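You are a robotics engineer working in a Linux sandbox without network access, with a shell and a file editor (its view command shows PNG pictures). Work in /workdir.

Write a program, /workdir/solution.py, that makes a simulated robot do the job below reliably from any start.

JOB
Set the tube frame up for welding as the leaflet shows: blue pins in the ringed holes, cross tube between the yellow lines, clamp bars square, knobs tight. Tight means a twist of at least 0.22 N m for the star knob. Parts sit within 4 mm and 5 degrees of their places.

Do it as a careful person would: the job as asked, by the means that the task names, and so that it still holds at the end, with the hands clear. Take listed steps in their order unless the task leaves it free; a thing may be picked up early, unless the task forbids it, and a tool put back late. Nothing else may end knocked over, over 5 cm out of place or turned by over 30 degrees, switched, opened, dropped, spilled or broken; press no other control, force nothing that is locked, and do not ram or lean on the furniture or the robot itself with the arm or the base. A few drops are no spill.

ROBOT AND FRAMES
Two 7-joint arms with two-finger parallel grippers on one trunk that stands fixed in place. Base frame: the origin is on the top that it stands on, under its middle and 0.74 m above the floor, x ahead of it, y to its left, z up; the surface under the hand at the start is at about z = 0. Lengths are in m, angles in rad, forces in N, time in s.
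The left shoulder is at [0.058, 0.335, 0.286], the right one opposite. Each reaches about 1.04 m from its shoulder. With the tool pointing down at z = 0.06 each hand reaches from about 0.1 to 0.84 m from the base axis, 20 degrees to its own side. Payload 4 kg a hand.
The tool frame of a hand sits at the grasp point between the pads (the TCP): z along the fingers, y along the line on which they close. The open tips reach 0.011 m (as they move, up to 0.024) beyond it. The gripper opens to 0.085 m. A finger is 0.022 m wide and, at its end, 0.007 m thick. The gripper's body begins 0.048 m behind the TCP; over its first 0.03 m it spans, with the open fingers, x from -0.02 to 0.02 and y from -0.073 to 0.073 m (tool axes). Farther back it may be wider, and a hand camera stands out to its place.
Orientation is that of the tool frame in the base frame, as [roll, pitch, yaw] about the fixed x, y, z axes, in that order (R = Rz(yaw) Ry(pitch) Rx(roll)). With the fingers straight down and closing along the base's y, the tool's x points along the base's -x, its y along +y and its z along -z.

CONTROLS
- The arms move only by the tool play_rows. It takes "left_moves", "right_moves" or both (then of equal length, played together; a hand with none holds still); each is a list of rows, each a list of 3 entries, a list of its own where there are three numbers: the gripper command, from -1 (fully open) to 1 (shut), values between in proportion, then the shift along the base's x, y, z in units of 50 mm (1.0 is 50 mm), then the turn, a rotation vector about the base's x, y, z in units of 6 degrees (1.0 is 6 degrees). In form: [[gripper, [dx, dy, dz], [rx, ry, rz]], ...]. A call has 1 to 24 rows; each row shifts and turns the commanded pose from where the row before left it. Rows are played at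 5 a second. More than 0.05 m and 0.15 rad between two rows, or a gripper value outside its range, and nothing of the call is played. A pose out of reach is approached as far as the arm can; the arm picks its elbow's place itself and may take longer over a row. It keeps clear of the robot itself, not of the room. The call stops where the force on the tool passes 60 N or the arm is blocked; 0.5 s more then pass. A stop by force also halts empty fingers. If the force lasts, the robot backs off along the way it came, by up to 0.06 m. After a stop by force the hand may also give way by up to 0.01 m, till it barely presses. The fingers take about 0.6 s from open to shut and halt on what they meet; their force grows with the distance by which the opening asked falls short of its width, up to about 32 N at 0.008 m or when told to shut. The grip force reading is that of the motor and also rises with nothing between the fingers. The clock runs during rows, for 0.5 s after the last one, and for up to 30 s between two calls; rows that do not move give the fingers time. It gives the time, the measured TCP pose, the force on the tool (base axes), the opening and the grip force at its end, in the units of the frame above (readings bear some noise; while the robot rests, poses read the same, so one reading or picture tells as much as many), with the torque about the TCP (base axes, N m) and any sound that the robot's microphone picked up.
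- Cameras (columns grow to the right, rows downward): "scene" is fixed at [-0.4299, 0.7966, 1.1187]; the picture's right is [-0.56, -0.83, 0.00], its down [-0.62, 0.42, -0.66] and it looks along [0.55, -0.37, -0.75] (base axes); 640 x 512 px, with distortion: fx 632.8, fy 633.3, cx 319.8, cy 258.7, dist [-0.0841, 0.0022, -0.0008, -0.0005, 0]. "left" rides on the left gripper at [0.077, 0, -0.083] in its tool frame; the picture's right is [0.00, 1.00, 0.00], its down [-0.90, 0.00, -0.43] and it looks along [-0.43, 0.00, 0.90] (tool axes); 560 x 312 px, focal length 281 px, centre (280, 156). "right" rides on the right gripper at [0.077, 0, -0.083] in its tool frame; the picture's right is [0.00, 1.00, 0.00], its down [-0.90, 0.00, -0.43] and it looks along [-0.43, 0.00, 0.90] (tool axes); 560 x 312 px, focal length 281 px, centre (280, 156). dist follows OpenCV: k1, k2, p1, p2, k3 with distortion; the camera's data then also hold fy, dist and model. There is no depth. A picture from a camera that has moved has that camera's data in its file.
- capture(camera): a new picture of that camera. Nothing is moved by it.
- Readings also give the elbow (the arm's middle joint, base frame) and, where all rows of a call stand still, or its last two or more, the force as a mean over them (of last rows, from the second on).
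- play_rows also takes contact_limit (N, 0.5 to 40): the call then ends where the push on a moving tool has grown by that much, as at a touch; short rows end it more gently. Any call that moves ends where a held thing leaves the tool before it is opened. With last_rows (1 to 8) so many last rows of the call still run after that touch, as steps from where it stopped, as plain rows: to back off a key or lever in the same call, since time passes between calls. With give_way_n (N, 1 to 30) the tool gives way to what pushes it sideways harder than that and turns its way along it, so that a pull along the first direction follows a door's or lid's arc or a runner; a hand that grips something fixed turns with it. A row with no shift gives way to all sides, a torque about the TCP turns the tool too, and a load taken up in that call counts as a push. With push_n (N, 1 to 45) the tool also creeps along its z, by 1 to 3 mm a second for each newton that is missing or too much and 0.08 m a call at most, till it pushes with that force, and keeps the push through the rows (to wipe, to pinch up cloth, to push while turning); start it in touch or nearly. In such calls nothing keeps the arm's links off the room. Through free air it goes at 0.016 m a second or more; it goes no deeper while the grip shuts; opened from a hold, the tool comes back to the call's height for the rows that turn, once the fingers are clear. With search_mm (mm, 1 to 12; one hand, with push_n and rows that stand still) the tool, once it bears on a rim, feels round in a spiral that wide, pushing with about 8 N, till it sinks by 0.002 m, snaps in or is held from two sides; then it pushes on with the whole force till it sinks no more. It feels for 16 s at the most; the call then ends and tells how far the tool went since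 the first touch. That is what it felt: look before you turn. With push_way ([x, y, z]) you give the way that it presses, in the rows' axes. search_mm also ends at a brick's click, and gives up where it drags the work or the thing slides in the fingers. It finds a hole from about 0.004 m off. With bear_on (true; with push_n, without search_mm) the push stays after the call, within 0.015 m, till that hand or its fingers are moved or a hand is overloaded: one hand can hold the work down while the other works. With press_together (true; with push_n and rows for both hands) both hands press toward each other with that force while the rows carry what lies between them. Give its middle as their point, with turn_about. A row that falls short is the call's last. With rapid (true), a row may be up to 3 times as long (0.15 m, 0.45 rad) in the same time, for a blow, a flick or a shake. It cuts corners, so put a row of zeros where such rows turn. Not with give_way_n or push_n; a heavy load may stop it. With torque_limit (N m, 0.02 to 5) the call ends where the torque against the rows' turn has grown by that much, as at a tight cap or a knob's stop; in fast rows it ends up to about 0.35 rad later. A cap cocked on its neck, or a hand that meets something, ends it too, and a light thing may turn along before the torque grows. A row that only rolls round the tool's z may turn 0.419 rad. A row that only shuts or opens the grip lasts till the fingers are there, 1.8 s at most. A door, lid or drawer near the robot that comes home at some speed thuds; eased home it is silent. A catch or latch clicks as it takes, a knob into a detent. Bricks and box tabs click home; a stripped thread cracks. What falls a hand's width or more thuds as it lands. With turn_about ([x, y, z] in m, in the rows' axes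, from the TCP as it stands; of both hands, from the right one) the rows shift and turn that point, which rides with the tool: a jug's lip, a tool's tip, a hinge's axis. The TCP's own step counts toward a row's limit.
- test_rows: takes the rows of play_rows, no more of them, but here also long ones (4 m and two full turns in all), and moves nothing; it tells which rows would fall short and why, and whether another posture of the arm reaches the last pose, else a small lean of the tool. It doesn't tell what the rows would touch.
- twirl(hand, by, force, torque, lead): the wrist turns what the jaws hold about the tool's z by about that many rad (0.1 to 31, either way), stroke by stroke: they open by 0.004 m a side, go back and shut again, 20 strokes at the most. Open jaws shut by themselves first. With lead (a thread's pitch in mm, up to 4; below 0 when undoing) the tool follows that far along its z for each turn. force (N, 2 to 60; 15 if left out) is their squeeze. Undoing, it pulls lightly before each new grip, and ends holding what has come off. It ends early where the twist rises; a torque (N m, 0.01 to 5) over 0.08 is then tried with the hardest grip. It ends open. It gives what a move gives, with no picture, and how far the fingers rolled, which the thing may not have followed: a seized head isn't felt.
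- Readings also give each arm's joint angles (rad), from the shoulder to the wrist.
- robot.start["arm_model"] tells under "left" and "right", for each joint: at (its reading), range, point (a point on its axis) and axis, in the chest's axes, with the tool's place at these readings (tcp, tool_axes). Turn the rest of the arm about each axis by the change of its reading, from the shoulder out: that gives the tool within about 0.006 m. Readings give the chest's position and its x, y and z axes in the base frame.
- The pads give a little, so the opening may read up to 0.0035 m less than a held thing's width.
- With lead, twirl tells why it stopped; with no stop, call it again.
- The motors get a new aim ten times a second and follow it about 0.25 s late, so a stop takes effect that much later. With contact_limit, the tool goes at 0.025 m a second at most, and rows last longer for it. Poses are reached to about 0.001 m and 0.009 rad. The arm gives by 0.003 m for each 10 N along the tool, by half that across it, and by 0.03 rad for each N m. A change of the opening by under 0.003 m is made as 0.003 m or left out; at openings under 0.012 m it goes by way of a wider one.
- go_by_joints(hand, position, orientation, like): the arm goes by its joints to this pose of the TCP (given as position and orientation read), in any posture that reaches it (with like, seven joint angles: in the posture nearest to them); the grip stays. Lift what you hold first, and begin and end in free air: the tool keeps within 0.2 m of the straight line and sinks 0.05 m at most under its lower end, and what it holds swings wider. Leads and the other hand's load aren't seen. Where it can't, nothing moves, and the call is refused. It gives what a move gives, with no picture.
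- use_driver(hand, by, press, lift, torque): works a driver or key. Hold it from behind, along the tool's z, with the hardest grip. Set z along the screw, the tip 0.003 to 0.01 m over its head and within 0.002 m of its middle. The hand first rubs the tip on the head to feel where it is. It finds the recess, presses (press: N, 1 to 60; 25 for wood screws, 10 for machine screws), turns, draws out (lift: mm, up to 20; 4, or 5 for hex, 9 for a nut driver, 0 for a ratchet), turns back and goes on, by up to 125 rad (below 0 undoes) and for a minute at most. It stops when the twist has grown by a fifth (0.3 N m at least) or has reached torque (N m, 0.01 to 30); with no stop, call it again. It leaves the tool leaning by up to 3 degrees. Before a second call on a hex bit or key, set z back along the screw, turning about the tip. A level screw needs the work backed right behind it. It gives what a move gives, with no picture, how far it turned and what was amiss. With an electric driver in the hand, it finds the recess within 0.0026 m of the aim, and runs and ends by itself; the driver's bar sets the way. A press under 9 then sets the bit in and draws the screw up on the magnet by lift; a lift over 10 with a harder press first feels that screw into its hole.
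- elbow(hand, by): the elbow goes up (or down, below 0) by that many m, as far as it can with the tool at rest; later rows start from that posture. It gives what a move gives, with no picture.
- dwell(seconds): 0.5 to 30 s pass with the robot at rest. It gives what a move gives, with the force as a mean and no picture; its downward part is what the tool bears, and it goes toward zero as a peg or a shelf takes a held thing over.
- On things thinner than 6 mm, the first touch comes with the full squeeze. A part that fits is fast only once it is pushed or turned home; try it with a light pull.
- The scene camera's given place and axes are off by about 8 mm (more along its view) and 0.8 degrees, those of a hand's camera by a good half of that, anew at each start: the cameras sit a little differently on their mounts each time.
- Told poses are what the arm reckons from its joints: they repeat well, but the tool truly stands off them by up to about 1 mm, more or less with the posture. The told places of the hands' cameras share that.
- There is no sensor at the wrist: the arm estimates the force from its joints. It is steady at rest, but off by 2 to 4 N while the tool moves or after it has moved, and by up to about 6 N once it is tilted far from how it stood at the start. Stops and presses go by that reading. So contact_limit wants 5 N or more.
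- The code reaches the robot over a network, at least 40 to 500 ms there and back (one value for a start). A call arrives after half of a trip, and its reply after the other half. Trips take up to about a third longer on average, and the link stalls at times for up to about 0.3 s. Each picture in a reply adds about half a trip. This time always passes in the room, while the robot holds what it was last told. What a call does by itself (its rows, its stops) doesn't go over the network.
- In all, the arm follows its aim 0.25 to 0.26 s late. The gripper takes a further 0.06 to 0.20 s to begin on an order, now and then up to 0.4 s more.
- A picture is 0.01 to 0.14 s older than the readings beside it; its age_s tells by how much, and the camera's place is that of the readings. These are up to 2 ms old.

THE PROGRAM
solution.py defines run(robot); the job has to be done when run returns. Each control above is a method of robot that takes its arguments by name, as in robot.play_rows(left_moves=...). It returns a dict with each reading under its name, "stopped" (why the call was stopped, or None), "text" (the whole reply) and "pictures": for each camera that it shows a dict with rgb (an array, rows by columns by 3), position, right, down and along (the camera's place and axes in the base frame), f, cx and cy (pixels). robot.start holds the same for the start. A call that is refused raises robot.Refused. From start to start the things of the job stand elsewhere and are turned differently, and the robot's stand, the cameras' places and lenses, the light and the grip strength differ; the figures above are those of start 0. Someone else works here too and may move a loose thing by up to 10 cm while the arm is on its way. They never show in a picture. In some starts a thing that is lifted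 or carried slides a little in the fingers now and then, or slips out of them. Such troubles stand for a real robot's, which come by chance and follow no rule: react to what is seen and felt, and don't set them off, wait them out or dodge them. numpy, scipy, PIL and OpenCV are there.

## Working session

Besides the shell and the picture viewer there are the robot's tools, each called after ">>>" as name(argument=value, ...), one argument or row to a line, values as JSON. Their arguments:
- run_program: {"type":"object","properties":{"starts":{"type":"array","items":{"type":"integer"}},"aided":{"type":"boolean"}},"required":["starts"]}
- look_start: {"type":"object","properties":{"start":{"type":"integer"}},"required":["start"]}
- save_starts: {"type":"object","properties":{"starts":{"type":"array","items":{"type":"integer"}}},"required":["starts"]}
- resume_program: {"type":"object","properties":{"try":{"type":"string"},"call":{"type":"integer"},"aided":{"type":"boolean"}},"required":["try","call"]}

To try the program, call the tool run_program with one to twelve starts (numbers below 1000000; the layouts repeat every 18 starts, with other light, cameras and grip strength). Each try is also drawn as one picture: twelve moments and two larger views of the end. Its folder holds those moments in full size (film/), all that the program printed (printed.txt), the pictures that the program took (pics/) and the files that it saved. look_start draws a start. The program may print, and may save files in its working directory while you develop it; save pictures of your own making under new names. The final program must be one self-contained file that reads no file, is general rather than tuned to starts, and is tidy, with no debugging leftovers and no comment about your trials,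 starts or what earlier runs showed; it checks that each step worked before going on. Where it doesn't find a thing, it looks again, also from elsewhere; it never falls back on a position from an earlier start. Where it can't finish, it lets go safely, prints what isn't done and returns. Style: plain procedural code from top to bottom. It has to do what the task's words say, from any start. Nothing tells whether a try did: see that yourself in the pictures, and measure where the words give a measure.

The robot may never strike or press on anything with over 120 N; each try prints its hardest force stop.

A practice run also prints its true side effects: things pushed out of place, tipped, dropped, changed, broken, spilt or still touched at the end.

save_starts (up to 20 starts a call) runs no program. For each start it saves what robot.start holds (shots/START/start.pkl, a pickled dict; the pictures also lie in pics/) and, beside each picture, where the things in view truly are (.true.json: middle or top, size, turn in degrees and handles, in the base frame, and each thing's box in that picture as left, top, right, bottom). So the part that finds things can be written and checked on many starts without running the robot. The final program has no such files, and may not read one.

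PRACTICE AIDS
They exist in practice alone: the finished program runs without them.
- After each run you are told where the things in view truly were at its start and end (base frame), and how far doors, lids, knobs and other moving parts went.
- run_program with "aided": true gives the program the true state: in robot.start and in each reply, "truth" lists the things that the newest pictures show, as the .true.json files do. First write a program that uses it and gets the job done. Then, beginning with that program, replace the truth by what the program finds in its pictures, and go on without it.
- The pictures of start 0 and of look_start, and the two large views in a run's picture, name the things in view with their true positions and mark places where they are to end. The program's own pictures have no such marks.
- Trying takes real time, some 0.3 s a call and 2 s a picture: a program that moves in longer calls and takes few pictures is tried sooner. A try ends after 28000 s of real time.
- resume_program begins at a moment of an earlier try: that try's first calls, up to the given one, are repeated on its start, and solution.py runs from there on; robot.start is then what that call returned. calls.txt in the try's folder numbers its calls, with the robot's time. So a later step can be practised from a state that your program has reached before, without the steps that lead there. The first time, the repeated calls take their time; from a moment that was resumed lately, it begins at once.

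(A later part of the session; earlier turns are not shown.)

```bash
cd /workdir && cat src/10_head.py src/30_arm.py src/40_plan.py
```

```text
"""Set a tube frame up for welding: stop pins, tubes, cross tube, clamp bars, star knobs.

The hand cameras are first calibrated on the holes of the jig plate. Each part is then found in
their pictures, picked up, measured in the fingers, put in its place and checked there.
"""
import itertools
from types import SimpleNamespace

import cv2
import numpy as np
from scipy import ndimage
from scipy.optimize import least_squares
from scipy.spatial.transform import Rotation

# The jig, in its own frame: u along the long side, v away from the robot.
PLATE_TOP = 0.036
PLATE_HALF = (0.175, 0.125)
HOLES = np.array([(0.05 * i, 0.05 * j) for i in range(-3, 4) for j in range(-2, 3)])
RINGS = np.array([(-0.15, 0), (-0.1, 0.1), (-0.1, -0.1), (0.1, 0.1), (0.1, -0.1), (0.15, 0)])
STUDS = np.array([(-0.075, 0.0), (0.075, 0.0)])
STUD_HEIGHT = 0.046

# Half sizes of the parts (of a pin, its head). A mitred tube's long side is toward its +y.
HALF = {"pin": (0.0125, 0.0125, 0.011), "long tube": (0.1365, 0.01, 0.01),
        "short tube": (0.0865, 0.01, 0.01), "cross tube": (0.066, 0.01, 0.01),
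        "clamp bar": (0.086, 0.014, 0.005), "knob": (0.0225, 0.0225, 0.012)}
COUNT = {"pin": 6, "long tube": 2, "short tube": 2, "cross tube": 1, "clamp bar": 2, "knob": 2}
TUBES = ("long tube", "short tube", "cross tube")
MITRED = TUBES[:2]
ROUND = ("pin", "knob")
TONE = {"pin": "blue", "clamp bar": "red", "knob": "dark", **{kind: "pale" for kind in TUBES}}
KNOB_GROUND = -2.6  # the darkest tone against which a knob's outline shows
RED_BLEED = 1.0  # pixels by which a clamp bar looks larger against the dark plate
KNOB_SLANT = 0.925  # the tilt of a knob that rests on its hub and two lobes
PIN_BLOCK_TOP = 0.022
CLUTTER_TOP = 0.055

# How far a part's pose may be off in a fit: three shifts, three turns.
FLAT = (0.01, 0.01, 0, 0, 0, 0.3)
FREE = (0.01, 0.01, 0.01, 0.2, 0.2, 0.3)
SEATED = (0.01, 0.01, 0.0003, 0.002, 0.002, 0.2)
HELD = (0.0005, 0.0005, 0.002, 0.005, 0.005, 0.005)

# Handling: how far above its seat a part can meet a rim, and the jaws' play round a part.
RIM = {"pin": 0.016, "long tube": 0.022, "short tube": 0.022, "cross tube": 0.02, "clamp bar": 0.026, "knob": 0.016}
HOVER = 0.07
PICK_PLAY, RELEASE_PLAY, WIDE_PLAY = 0.016, 0.012, 0.03

# The knobs: pitch (mm), twist to tighten to (N m), and how far above its seat a knob meets the thread.
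KNOB_PITCH, KNOB_TORQUE, KNOB_THREAD = 1.25, 0.3, 0.009

# The robot.
HANDS = ("left", "right")
SIDE = {"left": (-0.6, -0.19), "right": (0.19, 0.6)}
CAMERA_AT = np.array([0.077, 0.0, -0.083])
CAMERA_AXES = np.array([[0, 1, 0], [-0.9025, 0, -0.4307], [-0.4307, 0, 0.9025]]).T
MAST = np.array([(-0.025, 0.0), (-0.09, 0.0)])
UPPER_ARM, FOREARM, WRIST_BACK = 0.4208, 0.3143, 0.3095
FINGERS_DOWN = np.diag([-1.0, 1.0, -1.0])
UP = np.array([0.0, 0.0, 1.0])

# The map of the bench top.
CELL = 0.004
MAP_CORNER = np.array([-0.5, -0.9])
MAP_POINTS = np.stack(np.meshgrid(np.arange(440) * CELL + MAP_CORNER[0], np.arange(520) * CELL + MAP_CORNER[1],
                                  [0.0]), axis=-1)[:, :, 0]

# What is known of the robot and the bench as the job goes on.
W = SimpleNamespace()


class Trouble(Exception):
    """A step did not go as planned."""


class OutOfReach(Trouble):
    """The arm has no way to a pose."""


# ---------------------------------------------------------------- geometry

def wrap(angle):
    return (angle + np.pi) % (2 * np.pi) - np.pi


def unit(vectors):
    return vectors / np.maximum(np.linalg.norm(vectors, axis=-1, keepdims=True), 1e-12)


def heading(angle):
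    return np.array([np.cos(angle), np.sin(angle), 0.0])


def bearing(vector):
    return np.arctan2(vector[1], vector[0])


def spin(angle):
    c, s = np.cos(angle), np.sin(angle)
    return np.array([[c, -s, 0], [s, c, 0], [0, 0, 1.0]])


def turned(vector):
    return Rotation.from_rotvec(vector).as_matrix()


def axes_of(poses):
    """Tool axes of poses (x, y, z, yaw, lean, roll).

    With no lean or roll the fingers point down and the camera is behind them as seen along yaw.
    """
    return Rotation.from_euler("xyz", np.asarray(poses)[..., [5, 4, 3]] * [1, -1, 1]).as_matrix() @ FINGERS_DOWN


def pose_of(at, axes):
    angles = Rotation.from_matrix(axes @ FINGERS_DOWN).as_euler("xyz")
    return np.concatenate([at, angles[..., ::-1] * [1, -1, 1]], axis=-1)


def moved(pose, by):
    return pose + np.concatenate([by, np.zeros(3)])


def raised(pose, by):
    return moved(pose, by * UP)


def circle(radius, z=0.0, count=24):
    angles = np.arange(count) * 2 * np.pi / count
    return np.stack([radius * np.cos(angles), radius * np.sin(angles), np.full(count, z)], axis=1)


def on_plate(uv, height=0.0, plate=None):
    """Base-frame points for jig coordinates."""
    x, y, yaw = W.plate if plate is None else plate
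    return np.array([x, y, PLATE_TOP + height]) + np.asarray(uv, float)[..., :2] @ spin(yaw)[:, :2].T


def to_plate(points):
    return (np.asarray(points)[..., :2] - W.plate[:2]) @ spin(W.plate[2])[:2, :2]


def over_plate(points, margin=0.0):
    return (np.abs(to_plate(points)) < np.add(PLATE_HALF, margin)).all(axis=-1)


# ---------------------------------------------------------------- driving the arms

def note(reply):
    W.now = reply
    return reply


def other_hand(hand):
    return HANDS[1 - HANDS.index(hand)]


def pose_now(hand):
    return pose_of(np.array(W.now[hand + "_position"], float),
                   Rotation.from_euler("xyz", W.now[hand + "_orientation"]).as_matrix())


def opening(hand):
    return W.now[hand + "_finger_gap"]


def difference(goal, pose):
    change = goal - pose
    change[..., 3] = wrap(change[..., 3])
    return change


def line(start, end, step):
    """Poses along a straight move, close enough together to be one row each."""
    change = difference(end, start)
    count = int(np.ceil(max(np.linalg.norm(change[:3]) / step, np.linalg.norm(change[3:]) / 0.11, 1e-3)))
    return start + np.outer(np.arange(1, count + 1) / count, change)


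def rows_through(hand, poses, step):
    """Rows for play_rows that lead from the present pose through the given ones."""
    rows, last = [], pose_now(hand)
    for goal in poses:
        for pose in line(last, goal, step):
            turn = Rotation.from_matrix(axes_of(pose) @ axes_of(last).T).as_rotvec()
            rows.append([W.grip[hand], ((pose - last)[:3] / 0.05).tolist(), (turn / np.radians(6)).tolist()])
            last = pose
    return rows


def still_row(hand):
    return [W.grip[hand], [0.0, 0.0, 0.0], [0.0, 0.0, 0.0]]


def play(hand, rows, **options):
    """Play rows, as many as there are; returns why they were stopped, if they were."""
    for k in range(0, len(rows), 24):
        if note(W.robot.play_rows(**{hand + "_moves": rows[k:k + 24]}, **options))["stopped"]:
            return W.now["stopped"]
    return None


def set_jaws(hand, gap):
    W.grip[hand] = float(np.clip(1 - gap / 0.0425, -1, 1))
    play(hand, [still_row(hand)])


def shift(hand, goal, step=0.02, **options):
    """A straight move; returns why it was stopped, if it was."""
    return play(hand, rows_through(hand, [goal], step) + [still_row(hand)], **options)


def must_shift(hand, goal, step=0.02):
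    heed(hand, shift(hand, goal, step))


def heed(hand, stop=None):
    """Raise Trouble if the hand was stopped, or has lost what it held."""
    if W.held[hand] is not None and (opening(hand) < 0.006 or "left the tool" in (stop or "")):
        raise Trouble("the %s slipped out of the %s hand" % (W.held[hand].kind, hand))
    if stop:
        raise Trouble("the %s hand was stopped: %s" % (hand, stop))


def look(hand):
    return make_view(W.robot.capture(camera=hand)["pictures"][hand], hand, opening(hand))


# ---------------------------------------------------------------- reach and clearance

def block(at, yaw, half, top, rounding=0.0, slope=0.0):
    """An upright obstacle; its top may rise by slope along its second axis."""
    return np.array([at[0], at[1], yaw, half[0], half[1], top, rounding, slope])


def tall_obstacles():
    """The camera mast, the arms' columns and the leaflet."""
    blocks = [block((0, 0), 0, (0, 0), 0.09, 0.055), block((-0.02, 0), 0, (0.062, 0), 0.125, 0.034),
              block((-0.05, 0), 0, (0.05, 0), 1.5, 0.02)]
    blocks += [block(W.shoulder[hand], 0, (0, 0), 0.36, 0.052) for hand in HANDS]
    return blocks + ([] if W.leaflet is None else [W.leaflet])


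def part_block(part):
    """The upright box, or for a round part the cylinder, that holds a part."""
    corners, yaw = corners_of(part), bearing(part.axes[:, 0])
    if part.kind in ROUND:
        return block(part.at, 0, (0, 0), corners[:, 2].max(), np.linalg.norm((corners - part.at)[:, :2], axis=1).max())
    return block(part.at, yaw, np.abs((corners - part.at) @ spin(yaw)).max(axis=0), corners[:, 2].max())


def part_balls(part):
    """Balls (x, y, z, radius) that roughly fill a part."""
    if part.kind == "pin":
        balls = [(0, 0, 0, 0.0135), (0, 0, -0.019, 0.009)]
    elif part.kind == "knob":
        balls = [(*at, 0.012) for at in circle(0.012, count=5)]
    else:
        reach = HALF[part.kind][0] - 0.01
        balls = [(x, 0, 0, 0.012) for x in np.linspace(-reach, reach, int(reach / 0.008))]
    balls = np.array(balls)
    return np.column_stack([part.at + balls[:, :3] @ part.axes.T, balls[:, 3]])


def obstacles(but=None):
    blocks = tall_obstacles() + [block((0, 0), 0, (2, 2), 0.0)]
    if W.plate is not None:
        blocks.append(block(W.plate, W.plate[2], PLATE_HALF, PLATE_TOP))
        blocks += [block(stud, 0, (0, 0), PLATE_TOP + STUD_HEIGHT, 0.004) for stud in on_plate(STUDS)]
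    return np.array(blocks + [part_block(part) for part in W.parts if part is not but])


def block_distances(points, blocks):
    x, y, yaw, length, width, top, rounding, slope = np.transpose(blocks)
    dx, dy = points[..., 0, None] - x, points[..., 1, None] - y
    along, across = dx * np.cos(yaw) + dy * np.sin(yaw), dy * np.cos(yaw) - dx * np.sin(yaw)
    beside = off_corner(np.abs(along) - length, np.abs(across) - width) - rounding
    above = (points[..., 2, None] - top - slope * np.minimum(across, 0.6 * width)) / np.hypot(1, slope)
    return off_corner(beside, above).min(axis=-1)


def off_corner(one, other):
    """The distance from a square corner, given those from its two faces; inside it is below 0."""
    return np.where((one > 0) & (other > 0), np.hypot(one, other), np.maximum(one, other))


def map_value(image, points):
    return sample(image, (points[..., :2] - MAP_CORNER) / CELL)


def clearance(balls, blocks):
    """The least distance of balls (..., n, 4) from the blocks and from the clutter on the bench."""
    distances = [np.hypot(np.maximum(map_value(image, balls), 0), np.maximum(balls[..., 2] - top, 0))
                 for top, image in W.distance_to.items()]
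    return (np.min([block_distances(balls, blocks)] + distances, axis=0) - balls[..., 3]).min(axis=-1)


def tip_length(gap):
    """How far the finger tips reach beyond the TCP."""
    return np.interp(gap, [0.0, 0.025, 0.04, 0.06, 0.085], [0.024, 0.0237, 0.0224, 0.0189, 0.011])


def hand_balls(gap):
    """The gripper and its camera as balls (x, y, z, radius) in the tool frame."""
    tip, balls = tip_length(gap), []
    for side in (-1, 1):
        for back, radius in ((0.004, 0.004), (0.011, 0.0045), (0.019, 0.006), (0.029, 0.009)):
            balls += [(x * (0.0115 - radius), side * (gap / 2 + radius), tip - back, radius) for x in (-1, 0, 1)]
        balls += [(0, side * (gap / 2 + 0.016), tip - 0.045, 0.016), (0, side * 0.052, -0.063, 0.022),
                  (0, side * 0.02, -0.065, 0.022), (-0.04, side * 0.008, -0.093, 0.021), (0.06, side * 0.025, -0.16, 0.03)]
    balls += [(0, 0, z, 0.048) for z in (-0.11, -0.16, -0.21, -0.26, -0.31)]
    balls += [(0.082, 0, -0.088, 0.028), (0.055, 0, -0.11, 0.02)]
    return np.array(balls)


def balls_at(poses, balls):
    centres = poses[:, None, :3] + np.einsum("nij,bj->nbi", axes_of(poses), balls[:, :3])
    return np.concatenate([centres, np.broadcast_to(balls[:, 3:], centres.shape[:2] + (1,))], axis=-1)


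def wrist_of(hand, poses):
    """Where the wrist is, as seen from the shoulder."""
    return poses[..., :3] - WRIST_BACK * axes_of(poses)[..., 2] - W.shoulder[hand]


def twist_of(hand, poses):
    """The wrist's roll from the middle of its range, where the camera points away from the shoulder."""
    return wrap(poses[..., 3] - bearing(wrist_of(hand, poses).T) - np.pi)


def elbow_over(wrist):
    """Where the elbow is at its highest, as seen from the shoulder."""
    span, level = np.linalg.norm(wrist, axis=1), np.hypot(wrist[:, 0], wrist[:, 1])
    lift = np.arctan2(wrist[:, 2], level) + np.arccos(
        np.clip((UPPER_ARM ** 2 + span ** 2 - FOREARM ** 2) / (2 * UPPER_ARM * span), -1, 1))
    return UPPER_ARM * np.column_stack([wrist[:, :2] * (np.cos(lift) / level)[:, None], np.sin(lift)])


def ease(hand, poses):
    """How far (about in rad) the arm, elbow up, is from the end of its reach; below 0 is beyond it."""
    axes, wrist = axes_of(poses), wrist_of(hand, poses)
    span, level = np.linalg.norm(wrist, axis=1), np.hypot(wrist[:, 0], wrist[:, 1])
    forearm = unit(wrist - elbow_over(wrist))
    bend = np.arccos(np.clip(np.sum(forearm * axes[:, :, 2], axis=1), -1, 1))
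    hinge = np.cross(axes[:, :, 2], forearm)
    roll = np.arctan2(np.sum(hinge * axes[:, :, 0], axis=1), np.sum(hinge * axes[:, :, 1], axis=1))
    mast = MAST - W.shoulder[hand][:2]
    share = np.clip(wrist[:, :2] @ mast.T / level[:, None] ** 2, 0, 0.9)
    off_mast = np.linalg.norm(share[..., None] * wrist[:, None, :2] - mast, axis=-1).min(axis=1)
    ahead, aside = ((wrist + W.shoulder[hand])[:, :2] * np.sign(W.shoulder[hand][:2])).T
    off_other = np.linalg.norm(wrist + W.shoulder[hand] - W.shoulder[other_hand(hand)], axis=1)
    room = np.min([span - 0.252, 0.72 - span, level - 0.15, off_mast - 0.08, off_other - 0.14,
                   np.maximum(ahead, aside) - 0.05], axis=0)
    return np.min([8 * room, 1.97 - bend, bend - 0.25, 2.92 - np.abs(roll), 2.8 - np.abs(bearing(wrist.T))], axis=0)


def plain_posture(hand, pose):
    """Roughly the joint angles that reach a pose with the elbow up."""
    wrist, sign = wrist_of(hand, pose), 1 if hand == "right" else -1
    upper = elbow_over(wrist[None])[0] / UPPER_ARM
    forearm = unit(wrist - UPPER_ARM * upper)
    angles = (sign * bearing(wrist), np.arcsin(upper @ heading(bearing(wrist))), 0.0, np.arccos(upper @ forearm), 0.0,
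              np.arccos(forearm @ axes_of(pose)[:, 2]), sign * twist_of(hand, pose))
    return [float(angle) for angle in angles]


# ---------------------------------------------------------------- ways through the air

def swing(hand, start, end, bow=0.0):
    """Poses round the shoulder from start to end, the wrist rolling the way that its range allows."""
    first, last = ([np.hypot(*wrist_of(hand, pose)[:2]), bearing(wrist_of(hand, pose)), pose[2],
                    twist_of(hand, pose), *pose[4:]] for pose in (start, end))
    share = np.linspace(0, 1, 401)
    radius, round_, z, twist, lean, roll = (first + np.outer(share, np.subtract(last, first))).T
    radius = radius + bow * np.sin(np.pi * share)
    poses = np.column_stack([radius * np.cos(round_), radius * np.sin(round_), z, twist + round_ + np.pi, lean, roll])
    poses[:, :2] += W.shoulder[hand][:2] + WRIST_BACK * axes_of(poses)[:, :2, 2]
    steps = np.diff(poses, axis=0)
    way = np.cumsum(np.maximum(np.linalg.norm(steps[:, :3], axis=1) / 0.03, np.linalg.norm(steps[:, 3:], axis=1) / 0.09))
    count = int(np.ceil(way[-1] + 1e-6))
    return poses[1 + np.minimum(np.searchsorted(way, np.arange(1, count + 1) * way[-1] / count), 399)]


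def crossings(hand, start, end):
    """Ways across: straight, bowed, and where the mast is in the way, tucked in by the arm's own column."""
    for bow in (0.0, -0.06, 0.06, -0.13, 0.13):
        yield swing(hand, start, end, bow)
    ends = np.array([start, end])
    rounds, past_mast = bearing(wrist_of(hand, ends).T), abs(bearing(MAST[0] - W.shoulder[hand][:2])) - 0.5
    if np.abs(rounds).max() > past_mast and min(start[2], end[2]) > 0.165:
        for radius, twist in itertools.product((0.2, 0.175), (*twist_of(hand, ends), -1.5, 1.5)):
            tucked = [upright(hand, W.shoulder[hand] + radius * heading(round_), start[2], twist) for round_ in rounds]
            yield np.vstack([swing(hand, *leg) for leg in zip([start] + tucked, tucked + [end])])


def way_between(hand, start, goal, balls, blocks):
    """A clear way from start to goal: up, across and down; None if there is none."""
    ends = np.array([start, goal])
    room = clearance(balls_at(ends, balls), blocks) - 0.002
    head_room = (block_distances(balls_at(ends, balls), tall_obstacles()) - balls[:, 3]).min() - 0.003
    least_ease = min(0.0, ease(hand, ends).min() - 0.03)
    margins = (0.02, 0.01) if head_room > 0.004 else (0.02, 0.01, head_room)
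    for margin, height in itertools.product(margins, (0.0, 0.1, 0.115, 0.13, 0.15, 0.17, 0.2, 0.24, 0.29, 0.34)):
        first, last = (raised(pose, max(height - pose[2], 0)) for pose in ends)
        wanted = np.minimum(margin, [room[0], max(head_room, 0.004), room[1]])
        if clearance(balls_at(np.array([first, last]), balls), blocks).min() < wanted[1]:
            continue
        for across in crossings(hand, first, last):
            legs = [line(start, first, 0.03), across, line(last, goal, 0.03)]
            if all(ease(hand, leg).min() >= least_ease and clearance(balls_at(leg, balls), blocks).min() >= need
                   for leg, need in zip(legs, wanted)):
                poses = np.vstack([start] + legs)
                return poses[1:][np.abs(wrap(np.diff(poses, axis=0))).max(axis=1) > 2e-4]
    return None


def laden(gap, held):
    return hand_balls(gap) if held is None else np.vstack([hand_balls(gap), part_balls(held)])


def route(hand, goal):
    return way_between(hand, pose_now(hand), goal, laden(opening(hand), W.held[hand]), obstacles())


def arrived(hand, goal):
    miss = difference(goal, pose_now(hand))
    return np.linalg.norm(miss[:3]) < 0.006 and np.linalg.norm(miss[3:]) < 0.05


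def swivel(hand):
    """How far the elbow has swung out of the arm's upright plane."""
    return abs(W.now[hand + "_joint angles"][2])


def go_plainly(hand, goal):
    """Go by the joints to a pose, into the posture with the elbow up."""
    try:
        note(W.robot.go_by_joints(hand=hand, position=goal[:3].tolist(), like=plain_posture(hand, goal),
                                  orientation=Rotation.from_matrix(axes_of(goal)).as_euler("xyz").tolist()))
    except W.robot.Refused:
        return
    heed(hand, W.now["stopped"])


def straighten(hand, allowed=0.45):
    """Bring the elbow back up; it wanders as the wrist rolls."""
    if swivel(hand) > allowed:
        note(W.robot.elbow(hand=hand, by=0.3))
        heed(hand)
    room = clearance(balls_at(pose_now(hand)[None], laden(opening(hand), W.held[hand])), obstacles())[0]
    if swivel(hand) > 1.5 * allowed and room > 0.008 + 0.02 * swivel(hand) ** 2:
        go_plainly(hand, pose_now(hand))


def can_follow(hand, way):
    """Ask the robot whether it can follow a way without meeting itself or a joint's end."""
    return "fall short" not in W.robot.test_rows(**{hand + "_moves": rows_through(hand, way, 0.04)[:24]})["text"]


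def follow(hand, way):
    for stretch in np.array_split(way, len(way) // 22 + 1) if len(way) else ():
        if not can_follow(hand, stretch):
            straighten(hand, 0.1)
            if not can_follow(hand, stretch):
                unwind(hand)
                raise OutOfReach("the %s arm can't follow its way" % hand)
        heed(hand, play(hand, rows_through(hand, stretch, 0.04) + [still_row(hand)]))
        if not arrived(hand, stretch[-1]):
            must_shift(hand, stretch[-1], 0.01)
        if not arrived(hand, stretch[-1]):
            unwind(hand)
            raise OutOfReach("the %s hand fell short" % hand)
        straighten(hand)


def travel(hand, goal):
    way = route(hand, goal)
    if way is None:
        raise OutOfReach("there is no clear way for the %s hand" % hand)
    follow(hand, way)


def upright(hand, point, z, twist):
    """The pose with the fingers down over a point and this roll of the wrist."""
    return np.array([*point[:2], z, wrap(bearing(point - W.shoulder[hand]) + np.pi + twist), 0.0, 0.0])


def parking_pose(hand, twist):
    """High over the bench on the hand's own side."""
    point = W.shoulder[hand] + 0.44 * heading(1.1 if hand == "left" else -0.8)
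    return upright(hand, point, 0.35, np.clip(twist, -2.3, 2.3))


def unwind(hand):
    """If the elbow has swung far out, take the arm up and by its joints back to its own side."""
    if swivel(hand) > 0.8:
        must_shift(hand, raised(pose_now(hand), 0.36 - pose_now(hand)[2]), 0.03)
        if pose_now(hand)[2] > 0.25:
            go_plainly(hand, parking_pose(hand, W.now[hand + "_joint angles"][6] * (1 if hand == "right" else -1)))


def park(hand):
    unwind(hand)
    try:
        travel(hand, parking_pose(hand, twist_of(hand, pose_now(hand))))
    except OutOfReach:
        must_shift(hand, raised(pose_now(hand), 0.36 - pose_now(hand)[2]), 0.03)
        go_plainly(hand, parking_pose(hand, twist_of(hand, pose_now(hand))))
        travel(hand, parking_pose(hand, twist_of(hand, pose_now(hand))))


def take_over(hand):
    """Give the bench to this hand: the other one gets out of its way."""
    if W.active != hand:
        park(other_hand(hand))
        W.active = hand
    W.plate = W.plate_for.get(hand, W.plate)
```

```bash
cd /workdir && cat src/45_view.py src/50_cal.py src/60_grip.py
```

```text
# ---------------------------------------------------------------- choosing where to look from

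def sight(poses, points, nearest):
    """How well each point shows from each pose: 0 if out of the picture, 1 from close above."""
    axes = axes_of(poses)
    rays = points - (poses[:, :3] + axes @ CAMERA_AT)[:, None]
    local = rays @ (axes @ CAMERA_AXES)
    distance = np.linalg.norm(rays, axis=-1)
    shown = ((np.abs(local[..., 0]) < 0.88 * local[..., 2]) & (local[..., 1] > -0.48 * local[..., 2])
             & (local[..., 1] < 0.1 * local[..., 2]))
    return shown * np.maximum(-rays[..., 2] / distance, 0) ** 2 * np.minimum(1, nearest / distance)


def unhidden(cameras, points):
    """Whether no tall obstacle stands between each camera and each point."""
    shares = np.linspace(0.03, 0.85, 12)[:, None]
    along = points[None, :, None] + shares * (cameras[:, None, None] - points[None, :, None])
    return block_distances(along, tall_obstacles()).min(axis=-1) > 0.006


def go_and_look(hand, points, nearest, had, avoid=(), along=UP):
    """Look from the pose that adds most to how well the points have been seen (had).

    Returns the view and how well it shows each point. The camera keeps away from the views to avoid;
    a step in the direction along doesn't count for that.
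    """
    aims = points[np.argsort(had, kind="stable")[:max(1, np.sum(had < 0.3))]]
    aims = np.vstack([aims[::len(aims) // 24 + 1], aims.mean(axis=0)])
    angles = np.array([(0, 0, 0, yaw, lean, 0) for yaw in np.arange(16) * np.pi / 8 for lean in (-0.45, -0.2, 0.1, 0.4)])
    axes = axes_of(angles)
    poses = np.vstack([angles + np.pad(aim - axes @ (CAMERA_AT + distance * np.array([-0.28, 0, 0.96])), ((0, 0), (0, 3)))
                       for aim in aims for distance in nearest * np.array([0.85, 1.1, 1.45])])
    poses = poses[(ease(hand, poses) > 0.1) & (poses[:, 2] < 0.38)]
    if not len(poses):
        return None, None
    shown, now = sight(poses, points, nearest), pose_now(hand)
    cameras = poses[:, :3] + axes_of(poses) @ CAMERA_AT
    worth = (1 - 0.03 * np.abs(twist_of(hand, poses) - twist_of(hand, now))
             - 0.15 * np.linalg.norm(poses[:, :3] - now[:3], axis=1) - 0.1 * np.abs(poses[:, 4]))
    for view in avoid:
        apart = np.linalg.norm(np.cross((cameras - view.at) * [1, 1, 0], along), axis=1)
        worth *= np.minimum(1, 0.1 + apart / (0.5 * nearest))
    best = np.argsort(-np.maximum(shown - had, 0).sum(axis=1) * worth)[:400]
    best = best[clearance(balls_at(poses[best], hand_balls(opening(hand))), obstacles()) > 0.03][:120]
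    if not len(best):
        return None, None
    shown = shown[best] * unhidden(cameras[best], points)
    gain = np.maximum(shown - had, 0).sum(axis=1) * worth[best]
    for k in np.argsort(-gain)[:min(12, np.sum(gain > 0.02 * len(points)))]:
        try:
            travel(hand, poses[best[k]])
        except OutOfReach:
            continue
        return look(hand), shown[k]
    return None, None


def look_aside(hand, by):
    """Look from a step away, or as far the other way; with no room for that, from where the hand is."""
    for side in (1, -1):
        way = line(pose_now(hand), moved(pose_now(hand), side * by), 0.02)
        room = clearance(balls_at(way, laden(opening(hand), W.held[hand])), obstacles())
        if ease(hand, way).min() > 0.03 and room.min() > 0.004 and can_follow(hand, way):
            must_shift(hand, way[-1])
            break
    return look(hand)


def scan(hand, points, nearest=0.36, avoid=()):
    """Views, one after the other, till the points that this hand can see have all been seen."""
    points = points[block_distances(points, tall_obstacles()) > 0.01]
    had, views = np.zeros(len(points)), []
    while len(views) < 9 and np.sum(had < 0.3) > 0.02 * len(points):
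        view, shown = go_and_look(hand, points, nearest, had, avoid)
        if view is None:
            break
        had = np.maximum(had, np.where(shown > 0.3, 1.0, shown))
        views.append(view)
    return views


def bench_points(u_from, u_to, v_from=-0.22, v_to=0.33):
    points = on_plate([(u, v) for u in np.arange(u_from, u_to + 0.01, 0.045) for v in np.arange(v_from, v_to, 0.045)])
    return points * [1, 1, 0] + 0.02 * UP

# ---------------------------------------------------------------- the plate, the cameras' mounts and the leaflet

def find_plate():
    places = np.zeros((0, 2))
    for x, y, lean in ((0.33, 0.11, -0.25), (0.40, 0.0, -0.25), (0.28, 0.2, -0.25), (0.3, -0.05, 0.0), (0.42, 0.15, 0.0)):
        travel("right", np.array([x, y, 0.35, 0.0, lean, 0.0]))
        view = look("right")
        places = np.vstack([places, ring_candidates(view)])
        W.plate = plate_from_rings(places)
        if W.plate is not None:
            return view
    raise Trouble("the jig plate was not found")


def calibrate(hand):
    """Measure the plate's place and the error of this hand's camera mount from views of the holes."""
    side = np.sign(twist_of(hand, pose_now(hand)))
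    views = []
    for u, v, z, twist in ((0, -0.02, 0.28, 2.6), (-0.09, -0.04, 0.15, 2.5), (0.09, -0.04, 0.15, 2.5),
                           (0, 0, 0.15, 1.3), (0, 0, 0.15, 0.0), (0, 0, 0.15, -1.3), (0, 0, 0.15, -2.5)):
        try:
            travel(hand, upright(hand, on_plate((u, v)), z, side * twist))
        except OutOfReach:
            continue
        views.append(look(hand))
    if len(views) < 5:
        raise Trouble("the %s hand can't get over the jig" % hand)

    def misses(x):
        return np.concatenate([(project(mounted(view, x[3:]), on_plate(marks, plate=x[:3])) - pixels).ravel()
                               for view, (marks, pixels) in zip(views, seen)] + [x[3:] / 0.02])

    first = plate_from_rings(ring_candidates(views[0]))
    x = np.concatenate([W.plate if first is None else first, W.mount[hand]])
    for count, reach in ((1, 6), (3, 8), (4, 14), (7, 14), (7, 3)):
        seen = [plate_marks(mounted(view, x[3:]), x[:3], reach) for view in views[:count]]
        x = least_squares(misses, x, loss="soft_l1", f_scale=0.4, x_scale=0.01).x
    if sum(len(marks) >= 6 for marks, _ in seen) < 5 or np.median(np.abs(misses(x))) > 0.4:
        raise Trouble("the %s camera could not be calibrated" % hand)
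    W.plate, W.plate_for[hand], W.mount[hand] = x[:3], x[:3], x[3:]
    W.white[hand] = W.white[hand] * plate_colour(views)
    return [corrected(view) for view in views]


def plate_colour(views):
    """The cast of the grey plate between its holes."""
    spots = on_plate(HOLES[(HOLES < HOLES.max(axis=0)).all(axis=1)] + 0.025)
    colours = np.vstack([sample(view.smooth, project(view, spots))[in_view(view, project(view, spots))] for view in views])
    colours = colours[colours.sum(axis=1) >= np.quantile(colours.sum(axis=1), 0.33)]
    return np.median(colours / colours.mean(axis=1, keepdims=True), axis=0)


def leaflet_block(at, yaw):
    """The leaflet by the middle of its lower edge: a sheet that leans back by 30 degrees."""
    return block(at + 0.0965 * heading(yaw + np.pi / 2), yaw, (0.21, 0.0965), 0.167, slope=1.732)


def find_leaflet(views):
    """Find the pale sheet that stands behind the plate by its outline against the bench."""
    across, up = np.linspace(-0.19, 0.19, 14), np.linspace(0.02, 0.16, 7)
    edges = np.array([(u, 0.0, 0, 1) for u in across] + [(-0.21, s, 1, 0) for s in up] + [(0.21, s, -1, 0) for s in up])
    sheet = np.array([[1, 0, 0], [0, 0.5, 0.866]])
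    inside, outside = (edges[:, :2] + 0.007 * edges[:, 2:]) @ sheet, (edges[:, :2] - 0.007 * edges[:, 2:]) @ sheet
    places = on_plate([(u, v) for u in np.arange(-0.16, 0.161, 0.006) for v in np.arange(0.13, 0.33, 0.005)]) * [1, 1, 0]
    reds = [np.log(view.smooth[..., 0] + 10) for view in views]
    best = (0.0, None)
    for yaw in W.plate[2] + np.radians(np.arange(-16, 17, 2)):
        total, count = 0.0, 0.0
        for view, red in zip(views, reds):
            near, far = (project(view, places[:, None] + points @ spin(yaw).T) for points in (inside, outside))
            shown = in_view(view, near) & in_view(view, far)
            total += (shown * np.clip(sample(red, near) - sample(red, far), -0.4, 0.4) / 0.4)
            count += shown
        score = (total / np.maximum(count, 1)).mean(axis=1)
        if score.max() > best[0]:
            best = (score.max(), leaflet_block(places[score.argmax()], yaw))
    return best[1] if best[0] > 0.5 else None


def begin(robot):
    W.robot, W.plate, W.plate_for, W.leaflet, W.parts, W.active = robot, None, {}, None, [], "left"
    W.mount = {hand: np.zeros(6) for hand in HANDS}
    W.white = {hand: np.ones(3, np.float32) for hand in HANDS}
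    W.grip = {hand: -1.0 for hand in HANDS}
    W.held = {hand: None for hand in HANDS}
    W.heights = np.full(MAP_POINTS.shape[:2], CLUTTER_TOP)
    W.distance_to = {CLUTTER_TOP: np.zeros(MAP_POINTS.shape[:2], np.float32)}
    W.last_seen, W.ruled_out, W.sought, W.came_from, W.in_doubt = {}, [], set(), None, False
    W.refused = {hand: [] for hand in HANDS}
    W.grips = {kind: grips_for(kind) for kind in HALF}
    W.places = job_places()
    note(robot.start)
    W.shoulder = {hand: np.add(robot.start["chest position"], robot.start["arm_model"][hand]["point"][0]) * [1, 1, 0]
                  + robot.start["chest position"][2] * UP for hand in HANDS}



# ---------------------------------------------------------------- choosing how to hold a part

def grips_for(kind):
    """The ways to hold a part: the tool's place and axes in the part's frame, the width held, and a cost."""
    faces = [(0, 0)] + {"pin": [(0, np.pi)], "knob": [(0, np.pi)], "cross tube": []}.get(kind, [(np.pi / 2, 0), (-np.pi / 2, 0)])
    yaws = {"pin": (0,), "knob": (np.pi / 2, -np.pi / 2, 0, np.pi)}.get(kind, (0, np.pi))
    leans = (0, 0.2, 0.4, 0.55) + ((0.8, 1.02, 1.15, 1.37, 1.56) if kind in ROUND else () if kind in TUBES else (0.1, 0.3))
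    offsets = {"long tube": (0, 0.025, 0.05, 0.08), "short tube": (0, 0.03, 0.042), "cross tube": (0, 0.02, 0.05),
               "clamp bar": (0, 0.025, 0.037, 0.05, 0.061, 0.072)}.get(kind, (0,))
    above = {"pin": (0.004, 0.007), "knob": (0.007, 0.004), "clamp bar": (0.002,)}.get(kind, (0.004,))
    grips = []
    for face, yaw, lean, offset, rise in itertools.product(faces, yaws, both_ways(leans), both_ways(offsets), above):
        frame, axes = turned([*face, 0]), axes_of([0, 0, 0, yaw, lean, 0])
        _, width, height = np.abs(HALF[kind] @ frame)
        if face[0]:
            rise = 0.011
        tips = rise - height + 0.011 * abs(np.sin(lean))
        ahead = (rise / 2 - tips) * abs(np.tan(lean))
        if kind in ROUND:
            ahead = max(ahead, 0.009 - rise * (kind == "pin") - 0.011 * np.cos(lean))
        if kind == "knob":
            three_lobes = abs(np.sin(yaw)) > 0.5
            width, offset = 0.0213, frame[0, 0] * (0.0014 if three_lobes else 0.0045)
            if (three_lobes and abs(lean) > (0.3 if face[1] else 0.5)) or (face[1] and rise > 0.005):
                continue
            if not three_lobes and abs(lean) > 0.3:
                ahead = max(ahead, 0.009 * np.cos(lean))
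        at = [offset, 0, tips] + ahead * np.sign(lean) * heading(yaw) - tip_length(2 * width) * axes[:, 2]
        near_end = HALF[kind][0] - offset * np.cos(yaw + np.pi)
        camera = at + axes @ [0.082, 0, -0.088]
        if kind in ROUND or camera[2] > 0.055 or abs(camera[0]) > HALF[kind][0] + 0.04:
            cost = (0.8 * min(abs(lean), 1.15) ** 2 + 6 * abs(offset) + 2 * (abs(offset) > 0.06) + 0.1 * (rise != above[0])
                    + 0.3 * (kind == "knob") * abs(np.cos(yaw)) + 0.3 * (kind == "short tube" and near_end > 0.075))
            grips.append((frame @ at, frame @ axes, round(2 * width, 4), cost))
    for side, offset in itertools.product((-1, 1), (0, -0.005, 0.005)) if kind == "pin" else ():
        end_to_end = turned([side * np.pi / 2, 0, 0]) @ FINGERS_DOWN
        grips.append(([offset, 0, -0.008] + end_to_end[:, 2] * (0.005 - tip_length(0.038)), end_to_end, 0.038, 2.0))
    return SimpleNamespace(**dict(zip(("at", "axes", "width", "cost"), map(np.array, zip(*grips)))))


def both_ways(values):
    return sorted({side * value for value in values for side in (-1, 1)})


def alike_turns(kind, setting_down):
    """The turns about its own z that make no difference to a part."""
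    count = {"pin": 16, "knob": 16 if setting_down else 5, "long tube": 1, "short tube": 1}.get(kind, 2)
    return np.array([spin(2 * np.pi * k / count) for k in range(count)])


def hold_costs(hand, part, lying, setting_down, play):
    """For each grip and alike turn: the tool's pose on a part, and what it costs (inf where it can't be had).

    lying is the known part that is meant, and so no obstacle; play is how much wider the jaws stand.
    """
    grips, frames = W.grips[part.kind], part.axes @ alike_turns(part.kind, setting_down)
    at, axes = part.at + np.einsum("sij,gj->gsi", frames, grips.at), frames @ grips.axes[:, None]
    poses, costs = np.zeros(at.shape[:2] + (6,)), np.full(at.shape[:2], np.inf)
    blocks = obstacles(lying)
    blocks = blocks[[block_distances(part.at, other[None]) < 0.33 for other in blocks]]
    for width in np.unique(grips.width):
        some = (axes[..., 2, 2] < -0.35) & (np.abs(axes[..., 2, 1]) < 0.85) & (grips.width == width)[:, None]
        if not some.any():
            continue
        poses[some] = pose_of(at[some], axes[some])
        reach = np.full(some.shape, -1.0)
        reach[some] = np.minimum(ease(hand, poses[some]), ease(hand, raised(poses[some], HOVER)))
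        some &= reach > 0.03
        if not some.any():
            continue
        low, over, high = (clearance(balls_at(raised(poses[some], rise), hand_balls(width + play)), blocks)
                           for rise in (0, 0.006, HOVER))
        cost = (3 * np.maximum(0.35 - reach[some], 0) + 120 * np.maximum(0.0075 - over, 0) + 20 * np.maximum(0.02 - high, 0)
                + 1.5 * (1 + axes[some][:, 2, 2]) + 3 * np.abs(axes[some][:, 2, 1]) + refused_cost(hand, poses[some]))
        costs[some] = np.where((low > 0.001) & (high > 0.004), cost, np.inf)
    return poses, costs


def refused_cost(hand, poses):
    """A cost for being like a pose at which this arm has failed."""
    cost = np.zeros(len(poses))
    for pose in W.refused[hand]:
        apart = np.linalg.norm(wrist_of(hand, poses) - wrist_of(hand, pose), axis=1) / 0.07
        cost += 1.5 * np.exp(-apart ** 2 - (wrap(poses[:, 3] - pose[3]) / 0.8) ** 2)
    return cost


def on_edge(part):
    """Whether a tube or bar has rolled off the side that it belongs on."""
    return part.kind not in ROUND and abs(part.axes[2, 1]) > 0.5


def tipping(part):
    """Whether a tube or bar stands on a corner, so that it tips when it is let go."""
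    return on_edge(part) and abs(part.axes[2, 1]) < 0.9


def release_play(target):
    return 0.004 if tipping(target) else RELEASE_PLAY


def best_move(hand, part, picks, target, screwed=False):
    """The cheapest way for this hand to take a part and set it down as the target; None if there is none."""
    grips, (pick_poses, pick_costs) = W.grips[part.kind], picks
    put_poses, put_costs = hold_costs(hand, target, part, True, release_play(target))
    if screwed:
        put_costs[grips.axes[:, 2, 2] > -0.999] = np.inf
    roll = np.abs(twist_of(hand, pick_poses.reshape(-1, 6)).reshape(pick_costs.shape)[:, :, None]
                  - twist_of(hand, put_poses.reshape(-1, 6)).reshape(put_costs.shape)[:, None])
    total = grips.cost[:, None, None] + pick_costs[:, :, None] + put_costs[:, None] + 0.04 * roll
    grip, pick, put = np.unravel_index(np.argmin(total), total.shape)
    if np.isinf(total.min()):
        return None
    return SimpleNamespace(hand=hand, part=part, grip=grip, pick=pick_poses[grip, pick], put=put_poses[grip, put],
                           target=target, cost=total.min() + 0.1 * (hand != W.active))


def direct_moves(part, place, play):
    moves = [best_move(hand, part, hold_costs(hand, part, part, False, play), target_of(place, hand), place.kind == "knob")
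             for hand in HANDS]
    return [move for move in moves if move]


def free_spots(part):
    """Free spots of the bench, the handiest first."""
    spots = on_plate([(u, v) for u in np.arange(-0.48, 0.49, 0.04) for v in np.arange(-0.32, 0.2, 0.04)]) * [1, 1, 0]
    room = clearance(np.pad(spots + 0.005 * UP, ((0, 0), (0, 1)))[:, None], things_on_bench(part))
    chosen = []
    for k in np.argsort(np.linalg.norm(spots - on_plate((0, 0)), axis=1) - 1.5 * np.minimum(room, 0.09)):
        if room[k] > 0.05 and all(np.linalg.norm(spots[k] - spot) > 0.1 for spot in chosen):
            chosen.append(spots[k])
    return chosen[:8]


def things_on_bench(but):
    return np.array([other for other in obstacles(but) if other[5] > 0])


def rests_for(part):
    """How a part may be let go on the bench, and how it then lies, as turns from upright; the best first.

    A tube or bar that has rolled over can't be turned all the way back; it is let go where it tips the right way.
    """
    if part.kind in ROUND:
        tilts = (0, np.pi / 2, np.pi) if part.kind == "pin" else (0, KNOB_SLANT, np.pi / 2, np.pi)
        return [(turned([0, -tilt, 0]),) * 2 for tilt in tilts]
    rolls = np.array([(0, 0), (0.66, 0), (np.pi / 2, np.pi / 2)]) * np.sign(part.axes[2, 1])
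    return [(turned([loosed, 0, 0]), turned([rest, 0, 0])) for loosed, rest in (rolls[1:] if on_edge(part) else rolls[:1])]


def detour_moves(part, place, play):
    """Moves to a free spot, where the part lies better and can be got at."""
    picks, moves = {hand: hold_costs(hand, part, part, False, play) for hand in HANDS}, []
    hands = [hand for hand in HANDS if np.isfinite(picks[hand][1]).any()]
    for rank, turns in enumerate(rests_for(part) if hands else ()):
        yaws = [0] if part.kind in ROUND and abs(turns[0][2, 2]) > 0.99 else W.plate[2] + np.arange(8) * np.pi / 4
        for spot, yaw in itertools.product(free_spots(part), yaws):
            loosed, rest = (new_part(part.kind, spot, spin(yaw) @ turn) for turn in turns)
            for pose in (loosed, rest):
                pose.at[2] = 0.004 * tipping(pose) - corners_of(pose)[:, 2].min()
            if clearance(part_balls(rest), things_on_bench(part)) > 0.02:
                first = [move for move in (best_move(hand, part, picks[hand], loosed) for hand in hands) if move]
                onward = [move.cost for move in direct_moves(rest, place, PICK_PLAY)] if first else []
                for move in first:
                    move.cost += rank + min(onward, default=4.0 if rest.axes[2, 2] > part.axes[2, 2] + 0.3 else 10.0)
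                moves += first
            if sum(move.cost < 10.0 for move in moves) > 8:
                return moves
    return moves


def has_way(move):
    """Whether there is a clear way to the part, and with it to its target."""
    hand, grips = move.hand, W.grips[move.part.kind]
    over_pick, over_put, width = raised(move.pick, HOVER), raised(move.put, HOVER), grips.width[move.grip]
    laden_balls = laden(width, as_held(move.part.kind, move.grip))
    if way_between(hand, pose_now(hand), over_pick, hand_balls(width + move.play), obstacles()) is None:
        W.refused[hand].append(move.pick)
    elif way_between(hand, over_pick, over_put, laden_balls, obstacles(move.part)) is None:
        W.refused[hand] += [move.pick, move.put]
    else:
        return True
    return False


def as_held(kind, grip):
    """A part in the tool's frame, in this grip."""
    at, axes = W.grips[kind].at[grip], W.grips[kind].axes[grip]
    return new_part(kind, -at @ axes, axes.T)


def choose_move(parts, place, ways=(direct_moves, detour_moves), plays=(PICK_PLAY, 0.008)):
    """A move that takes one of the parts to the place, or else nearer to that; None if there is none."""
    for moves_for, play in itertools.product(ways, plays):
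        for _ in range(6):
            moves = [move for part in parts for move in moves_for(part, place, play)]
            if not moves:
                break
            move = min(moves, key=lambda move: move.cost)
            move.play, move.place = play, place if moves_for is direct_moves else None
            if has_way(move):
                return move
    return None
```

```bash
cd /workdir && cat dev/log.py dev/sum.sh && grep -n "" runs/042_start94/printed.txt | sed -n '/ 25[0-9] /,/ 27[0-9] /p' | cut -c1-220 | head -70
```

```text
# ---- dev logging (not part of the final program)
import re, pickle, time, traceback, sys
np.set_printoptions(precision=4,suppress=True,linewidth=170)
KIND={'stop pin':'pin','long mitred tube':'long tube','short mitred tube':'short tube','cross tube':'cross tube','clamp bar':'clamp bar','star knob':'knob'}
KF=open('keys.txt','w')
D=SimpleNamespace(other={},keys=set(),rev=False,cap=2200,n=0,truth=[],pics=0,depth=0,views=[])
def P(p): 
    if p is None: return 'None'
    return '%s at %s yaw %.1f up %.3f q%.2f s%.2f%s'%(p.kind,np.round(p.at,4),np.degrees(bearing(p.axes[:,0])),p.axes[2,2],p.quality,p.shown,' sure' if p.sure else '')+T(p)
def T(p):
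    c=[t for t in D.truth if KIND.get(t['name'])==p.kind]
    if not c: return ''
    t=min(c,key=lambda t:np.linalg.norm(np.array(t['centre'])-p.at))
    mid=p.at-(0.008*p.axes[:,2] if p.kind=='pin' else 0)
    return ' | err %s mm tilt %s yaw %s'%(np.round((mid-t['centre'])*1000,1),t['tilt'],t['yaw'])
def L(*a): print('[%d %.0fs p%d]'%(D.n,W.now['t'],D.pics),*a)
JF=open('joints.txt','w')
class Spy:
    def __init__(s,r): s.r=r; s.start=r.start; s.Refused=r.Refused
    def __getattr__(s,name):
        f=getattr(s.r,name)
        def g(**k):
            D.n+=1
            if hasattr(W,'now') and W.now['t']>D.cap: raise SystemExit('cap')
            try: out=f(**k)
            except s.r.Refused as e: L('REFUSED',name,str(e)[:300]); raise
            if name=='capture': D.pics+=1
            if 'left_joint angles' in out: JF.write('%d %s %.0f L %s %s R %s %s\n'%(D.n,name,out['t'],out['left_joint angles'],out['left_position'],out['right_joint angles'],out['right_position'])); JF.flush()
            if out.get('truth'): D.truth=out['truth']
            for t in out.get('truth') or ():
                if t['name'] not in KIND:
                    o=D.other.setdefault(t['name'],t['centre'])
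                    if 0.0012<np.linalg.norm(np.subtract(o,t['centre']))<0.08: L('   NUDGED',t['name'],o,t['centre'],name,out.get('left_position'),out.get('right_position')); D.other[t['name']]=t['centre']
            for key in out:
                if 'leant' in key or (('hardest' in key or 'bump' in key or 'struck' in key or 'knock' in key) and D.__dict__.get(key)!=out[key]): D.__dict__[key]=out[key]; L('   LEAN',key,out[key],out.get('left_joint angles'),out.get('right_joint angles'))
                k0=re.sub(r'[-0-9.]+','N',key)
                if k0 not in D.keys: D.keys.add(k0); KF.write('%d %s: %s\n'%(D.n,key,str(out[key])[:80].replace('\n',' '))); KF.flush()
            if out.get('stopped') and 'changed by as much' not in out['stopped']: L('   stop',name,out['stopped'][:150])
            snd=[l for l in out['text'].split('\n') if not l.startswith(('left_','right_','chest','t:','left j','right j')) and l.strip()]
            if name=='test_rows':
                if 'fall short' in out['text']: L('   test_rows',out['text'][:300].replace('\n',' '))
            elif name!='capture' and (name=='twirl' or (name!='elbow' and any(w in ' '.join(snd) for w in ('sound','thud','short','click','crack','felt','heard','touch')))): L('   text',name,' '.join(snd)[:400])
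            return out
        return g
def wrapf(name,before=None,after=None):
    f=globals()[name]
    def g(*a,**k):
        if before: before(*a,**k)
        t0=time.process_time(); out=f(*a,**k); D.dt=time.process_time()-t0
        if after: after(out,*a,**k)
        return out
    globals()[name]=g
wrapf('calibrate',after=lambda o,h:L('calibrated',h,W.plate,W.mount[h]))
wrapf('survey',after=lambda o,h:h=='left' and [L('survey leaflet',W.leaflet)]+[L('  ',P(p)) for p in W.parts])
wrapf('choose_move',after=lambda m,ps,pl,*a:L('NOWAY') if m is None else L('MOVE',pl.kind,pl.uv,m.hand,'cost %.2f'%m.cost,'pick',m.pick,'put',m.put,'play',m.play,'direct' if m.place else 'DETOUR','cpu %.1f'%D.dt))
wrapf('look_again',after=lambda o,h,p:L('  again',P(p)))
wrapf('review',before=lambda *a:(L('review'),setattr(D,'rev',True)),after=lambda *a:setattr(D,'rev',False))
wrapf('odd_spot',after=lambda o,v:L('odd',o,len(v)))
wrapf('fish_out',before=lambda *s:L('fish',*s))
wrapf('unwind',before=lambda h:swivel(h)>.8 and L('unwind',h))
wrapf('adjust',before=lambda m:L('  adjust'))
wrapf('slide_to',after=lambda o,h,g:L('  slid',np.round(difference(pose_now(h),g)*1000,1),W.now[h+'_force']))
wrapf('go_plainly',after=lambda o,h,g:L('  plainly',h,W.now[h+'_joint angles']))
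wrapf('take_hold',after=lambda o,m:L('  picked gap',opening(m.hand),'held',W.held[m.hand].at))
def _mb(h): D.h0=W.held[h]
wrapf('measure_in_hand',before=_mb,after=lambda o,h:L('  in hand',np.round((W.held[h].at-D.h0.at)*1000,1),'turn',np.round(np.degrees(Rotation.from_matrix(W.held[h].axes@D.h0.axes.T).as_rotvec()),1),'' if W.held[h] is not D.h0 else 'NOT SEEN',P(held_in_room(h))))
wrapf('lower',after=lambda o,h,g,*a:L('  lowered',np.round(difference(pose_now(h),g)*1000,1),W.now[h+'_force']))
wrapf('screw_on',after=lambda o,h:L('  screwed',pose_now(h)))
wrapf('check_place',after=lambda o,pl,p,*a:(not D.rev or not pl.part or p.quality<.8) and L('  check','OK' if pl.part else 'BAD',np.round(misplacement(p,target_of(pl,W.active))*1000,1),P(p)))
wrapf('examine',before=lambda p:L('examine',P(p)),after=lambda o,p:[L('   ->',P(q)) for q in loose(p.kind)])
wrapf('search',before=lambda k:L('search',k))
wrapf('recover',before=lambda h:L('recover',h,pose_now(h),opening(h)))
import copy,gzip
def dump(*a):
    parts=W.parts+[p for p in W.held.values() if p]+W.ruled_out
    keep=[(p,p.views) for p in parts]+[(pl.part,pl.part.views) for pl in W.places if pl.part]+([(W.came_from[0],W.came_from[0].views)] if W.came_from else [])
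    for p,v in keep: p.views=[None]*len(v)
    d={k:v for k,v in vars(W).items() if k not in ('robot','grips')}; d['now']={k:v for k,v in W.now.items() if k!='pictures'}; d['truth']=D.truth
    pickle.dump(d,gzip.open('state_%d.pkl'%D.n,'wb',1))
    for p,v in keep[::-1]: p.views=v
wrapf('fill',before=dump)
_run=run
def run(robot):
    try: _run(Spy(robot))
    except BaseException: traceback.print_exc(file=sys.stdout)
    L('END cpu %.0f'%time.process_time())
    print(' '*3000)
#!/bin/bash
# short digest of a run batch
for d in /workdir/runs/$1_start*; do echo "== $(basename $d) $(grep END $d/printed.txt)"; grep -h "Trouble\|Not done\|Letting\|Traceback\|Error\|SystemExit\|search\|examine\|BAD\|adjust\|unwind\|DETOUR\|fish\|odd\|REFUSED\|LEAN\|NUDGED\|DROP\|thud" $d/printed.txt | sed 's/ | err.*//; s/ pick \[.*\] play/ play/' | cut -c1-${2:-120} | head -${3:-14}; done
```

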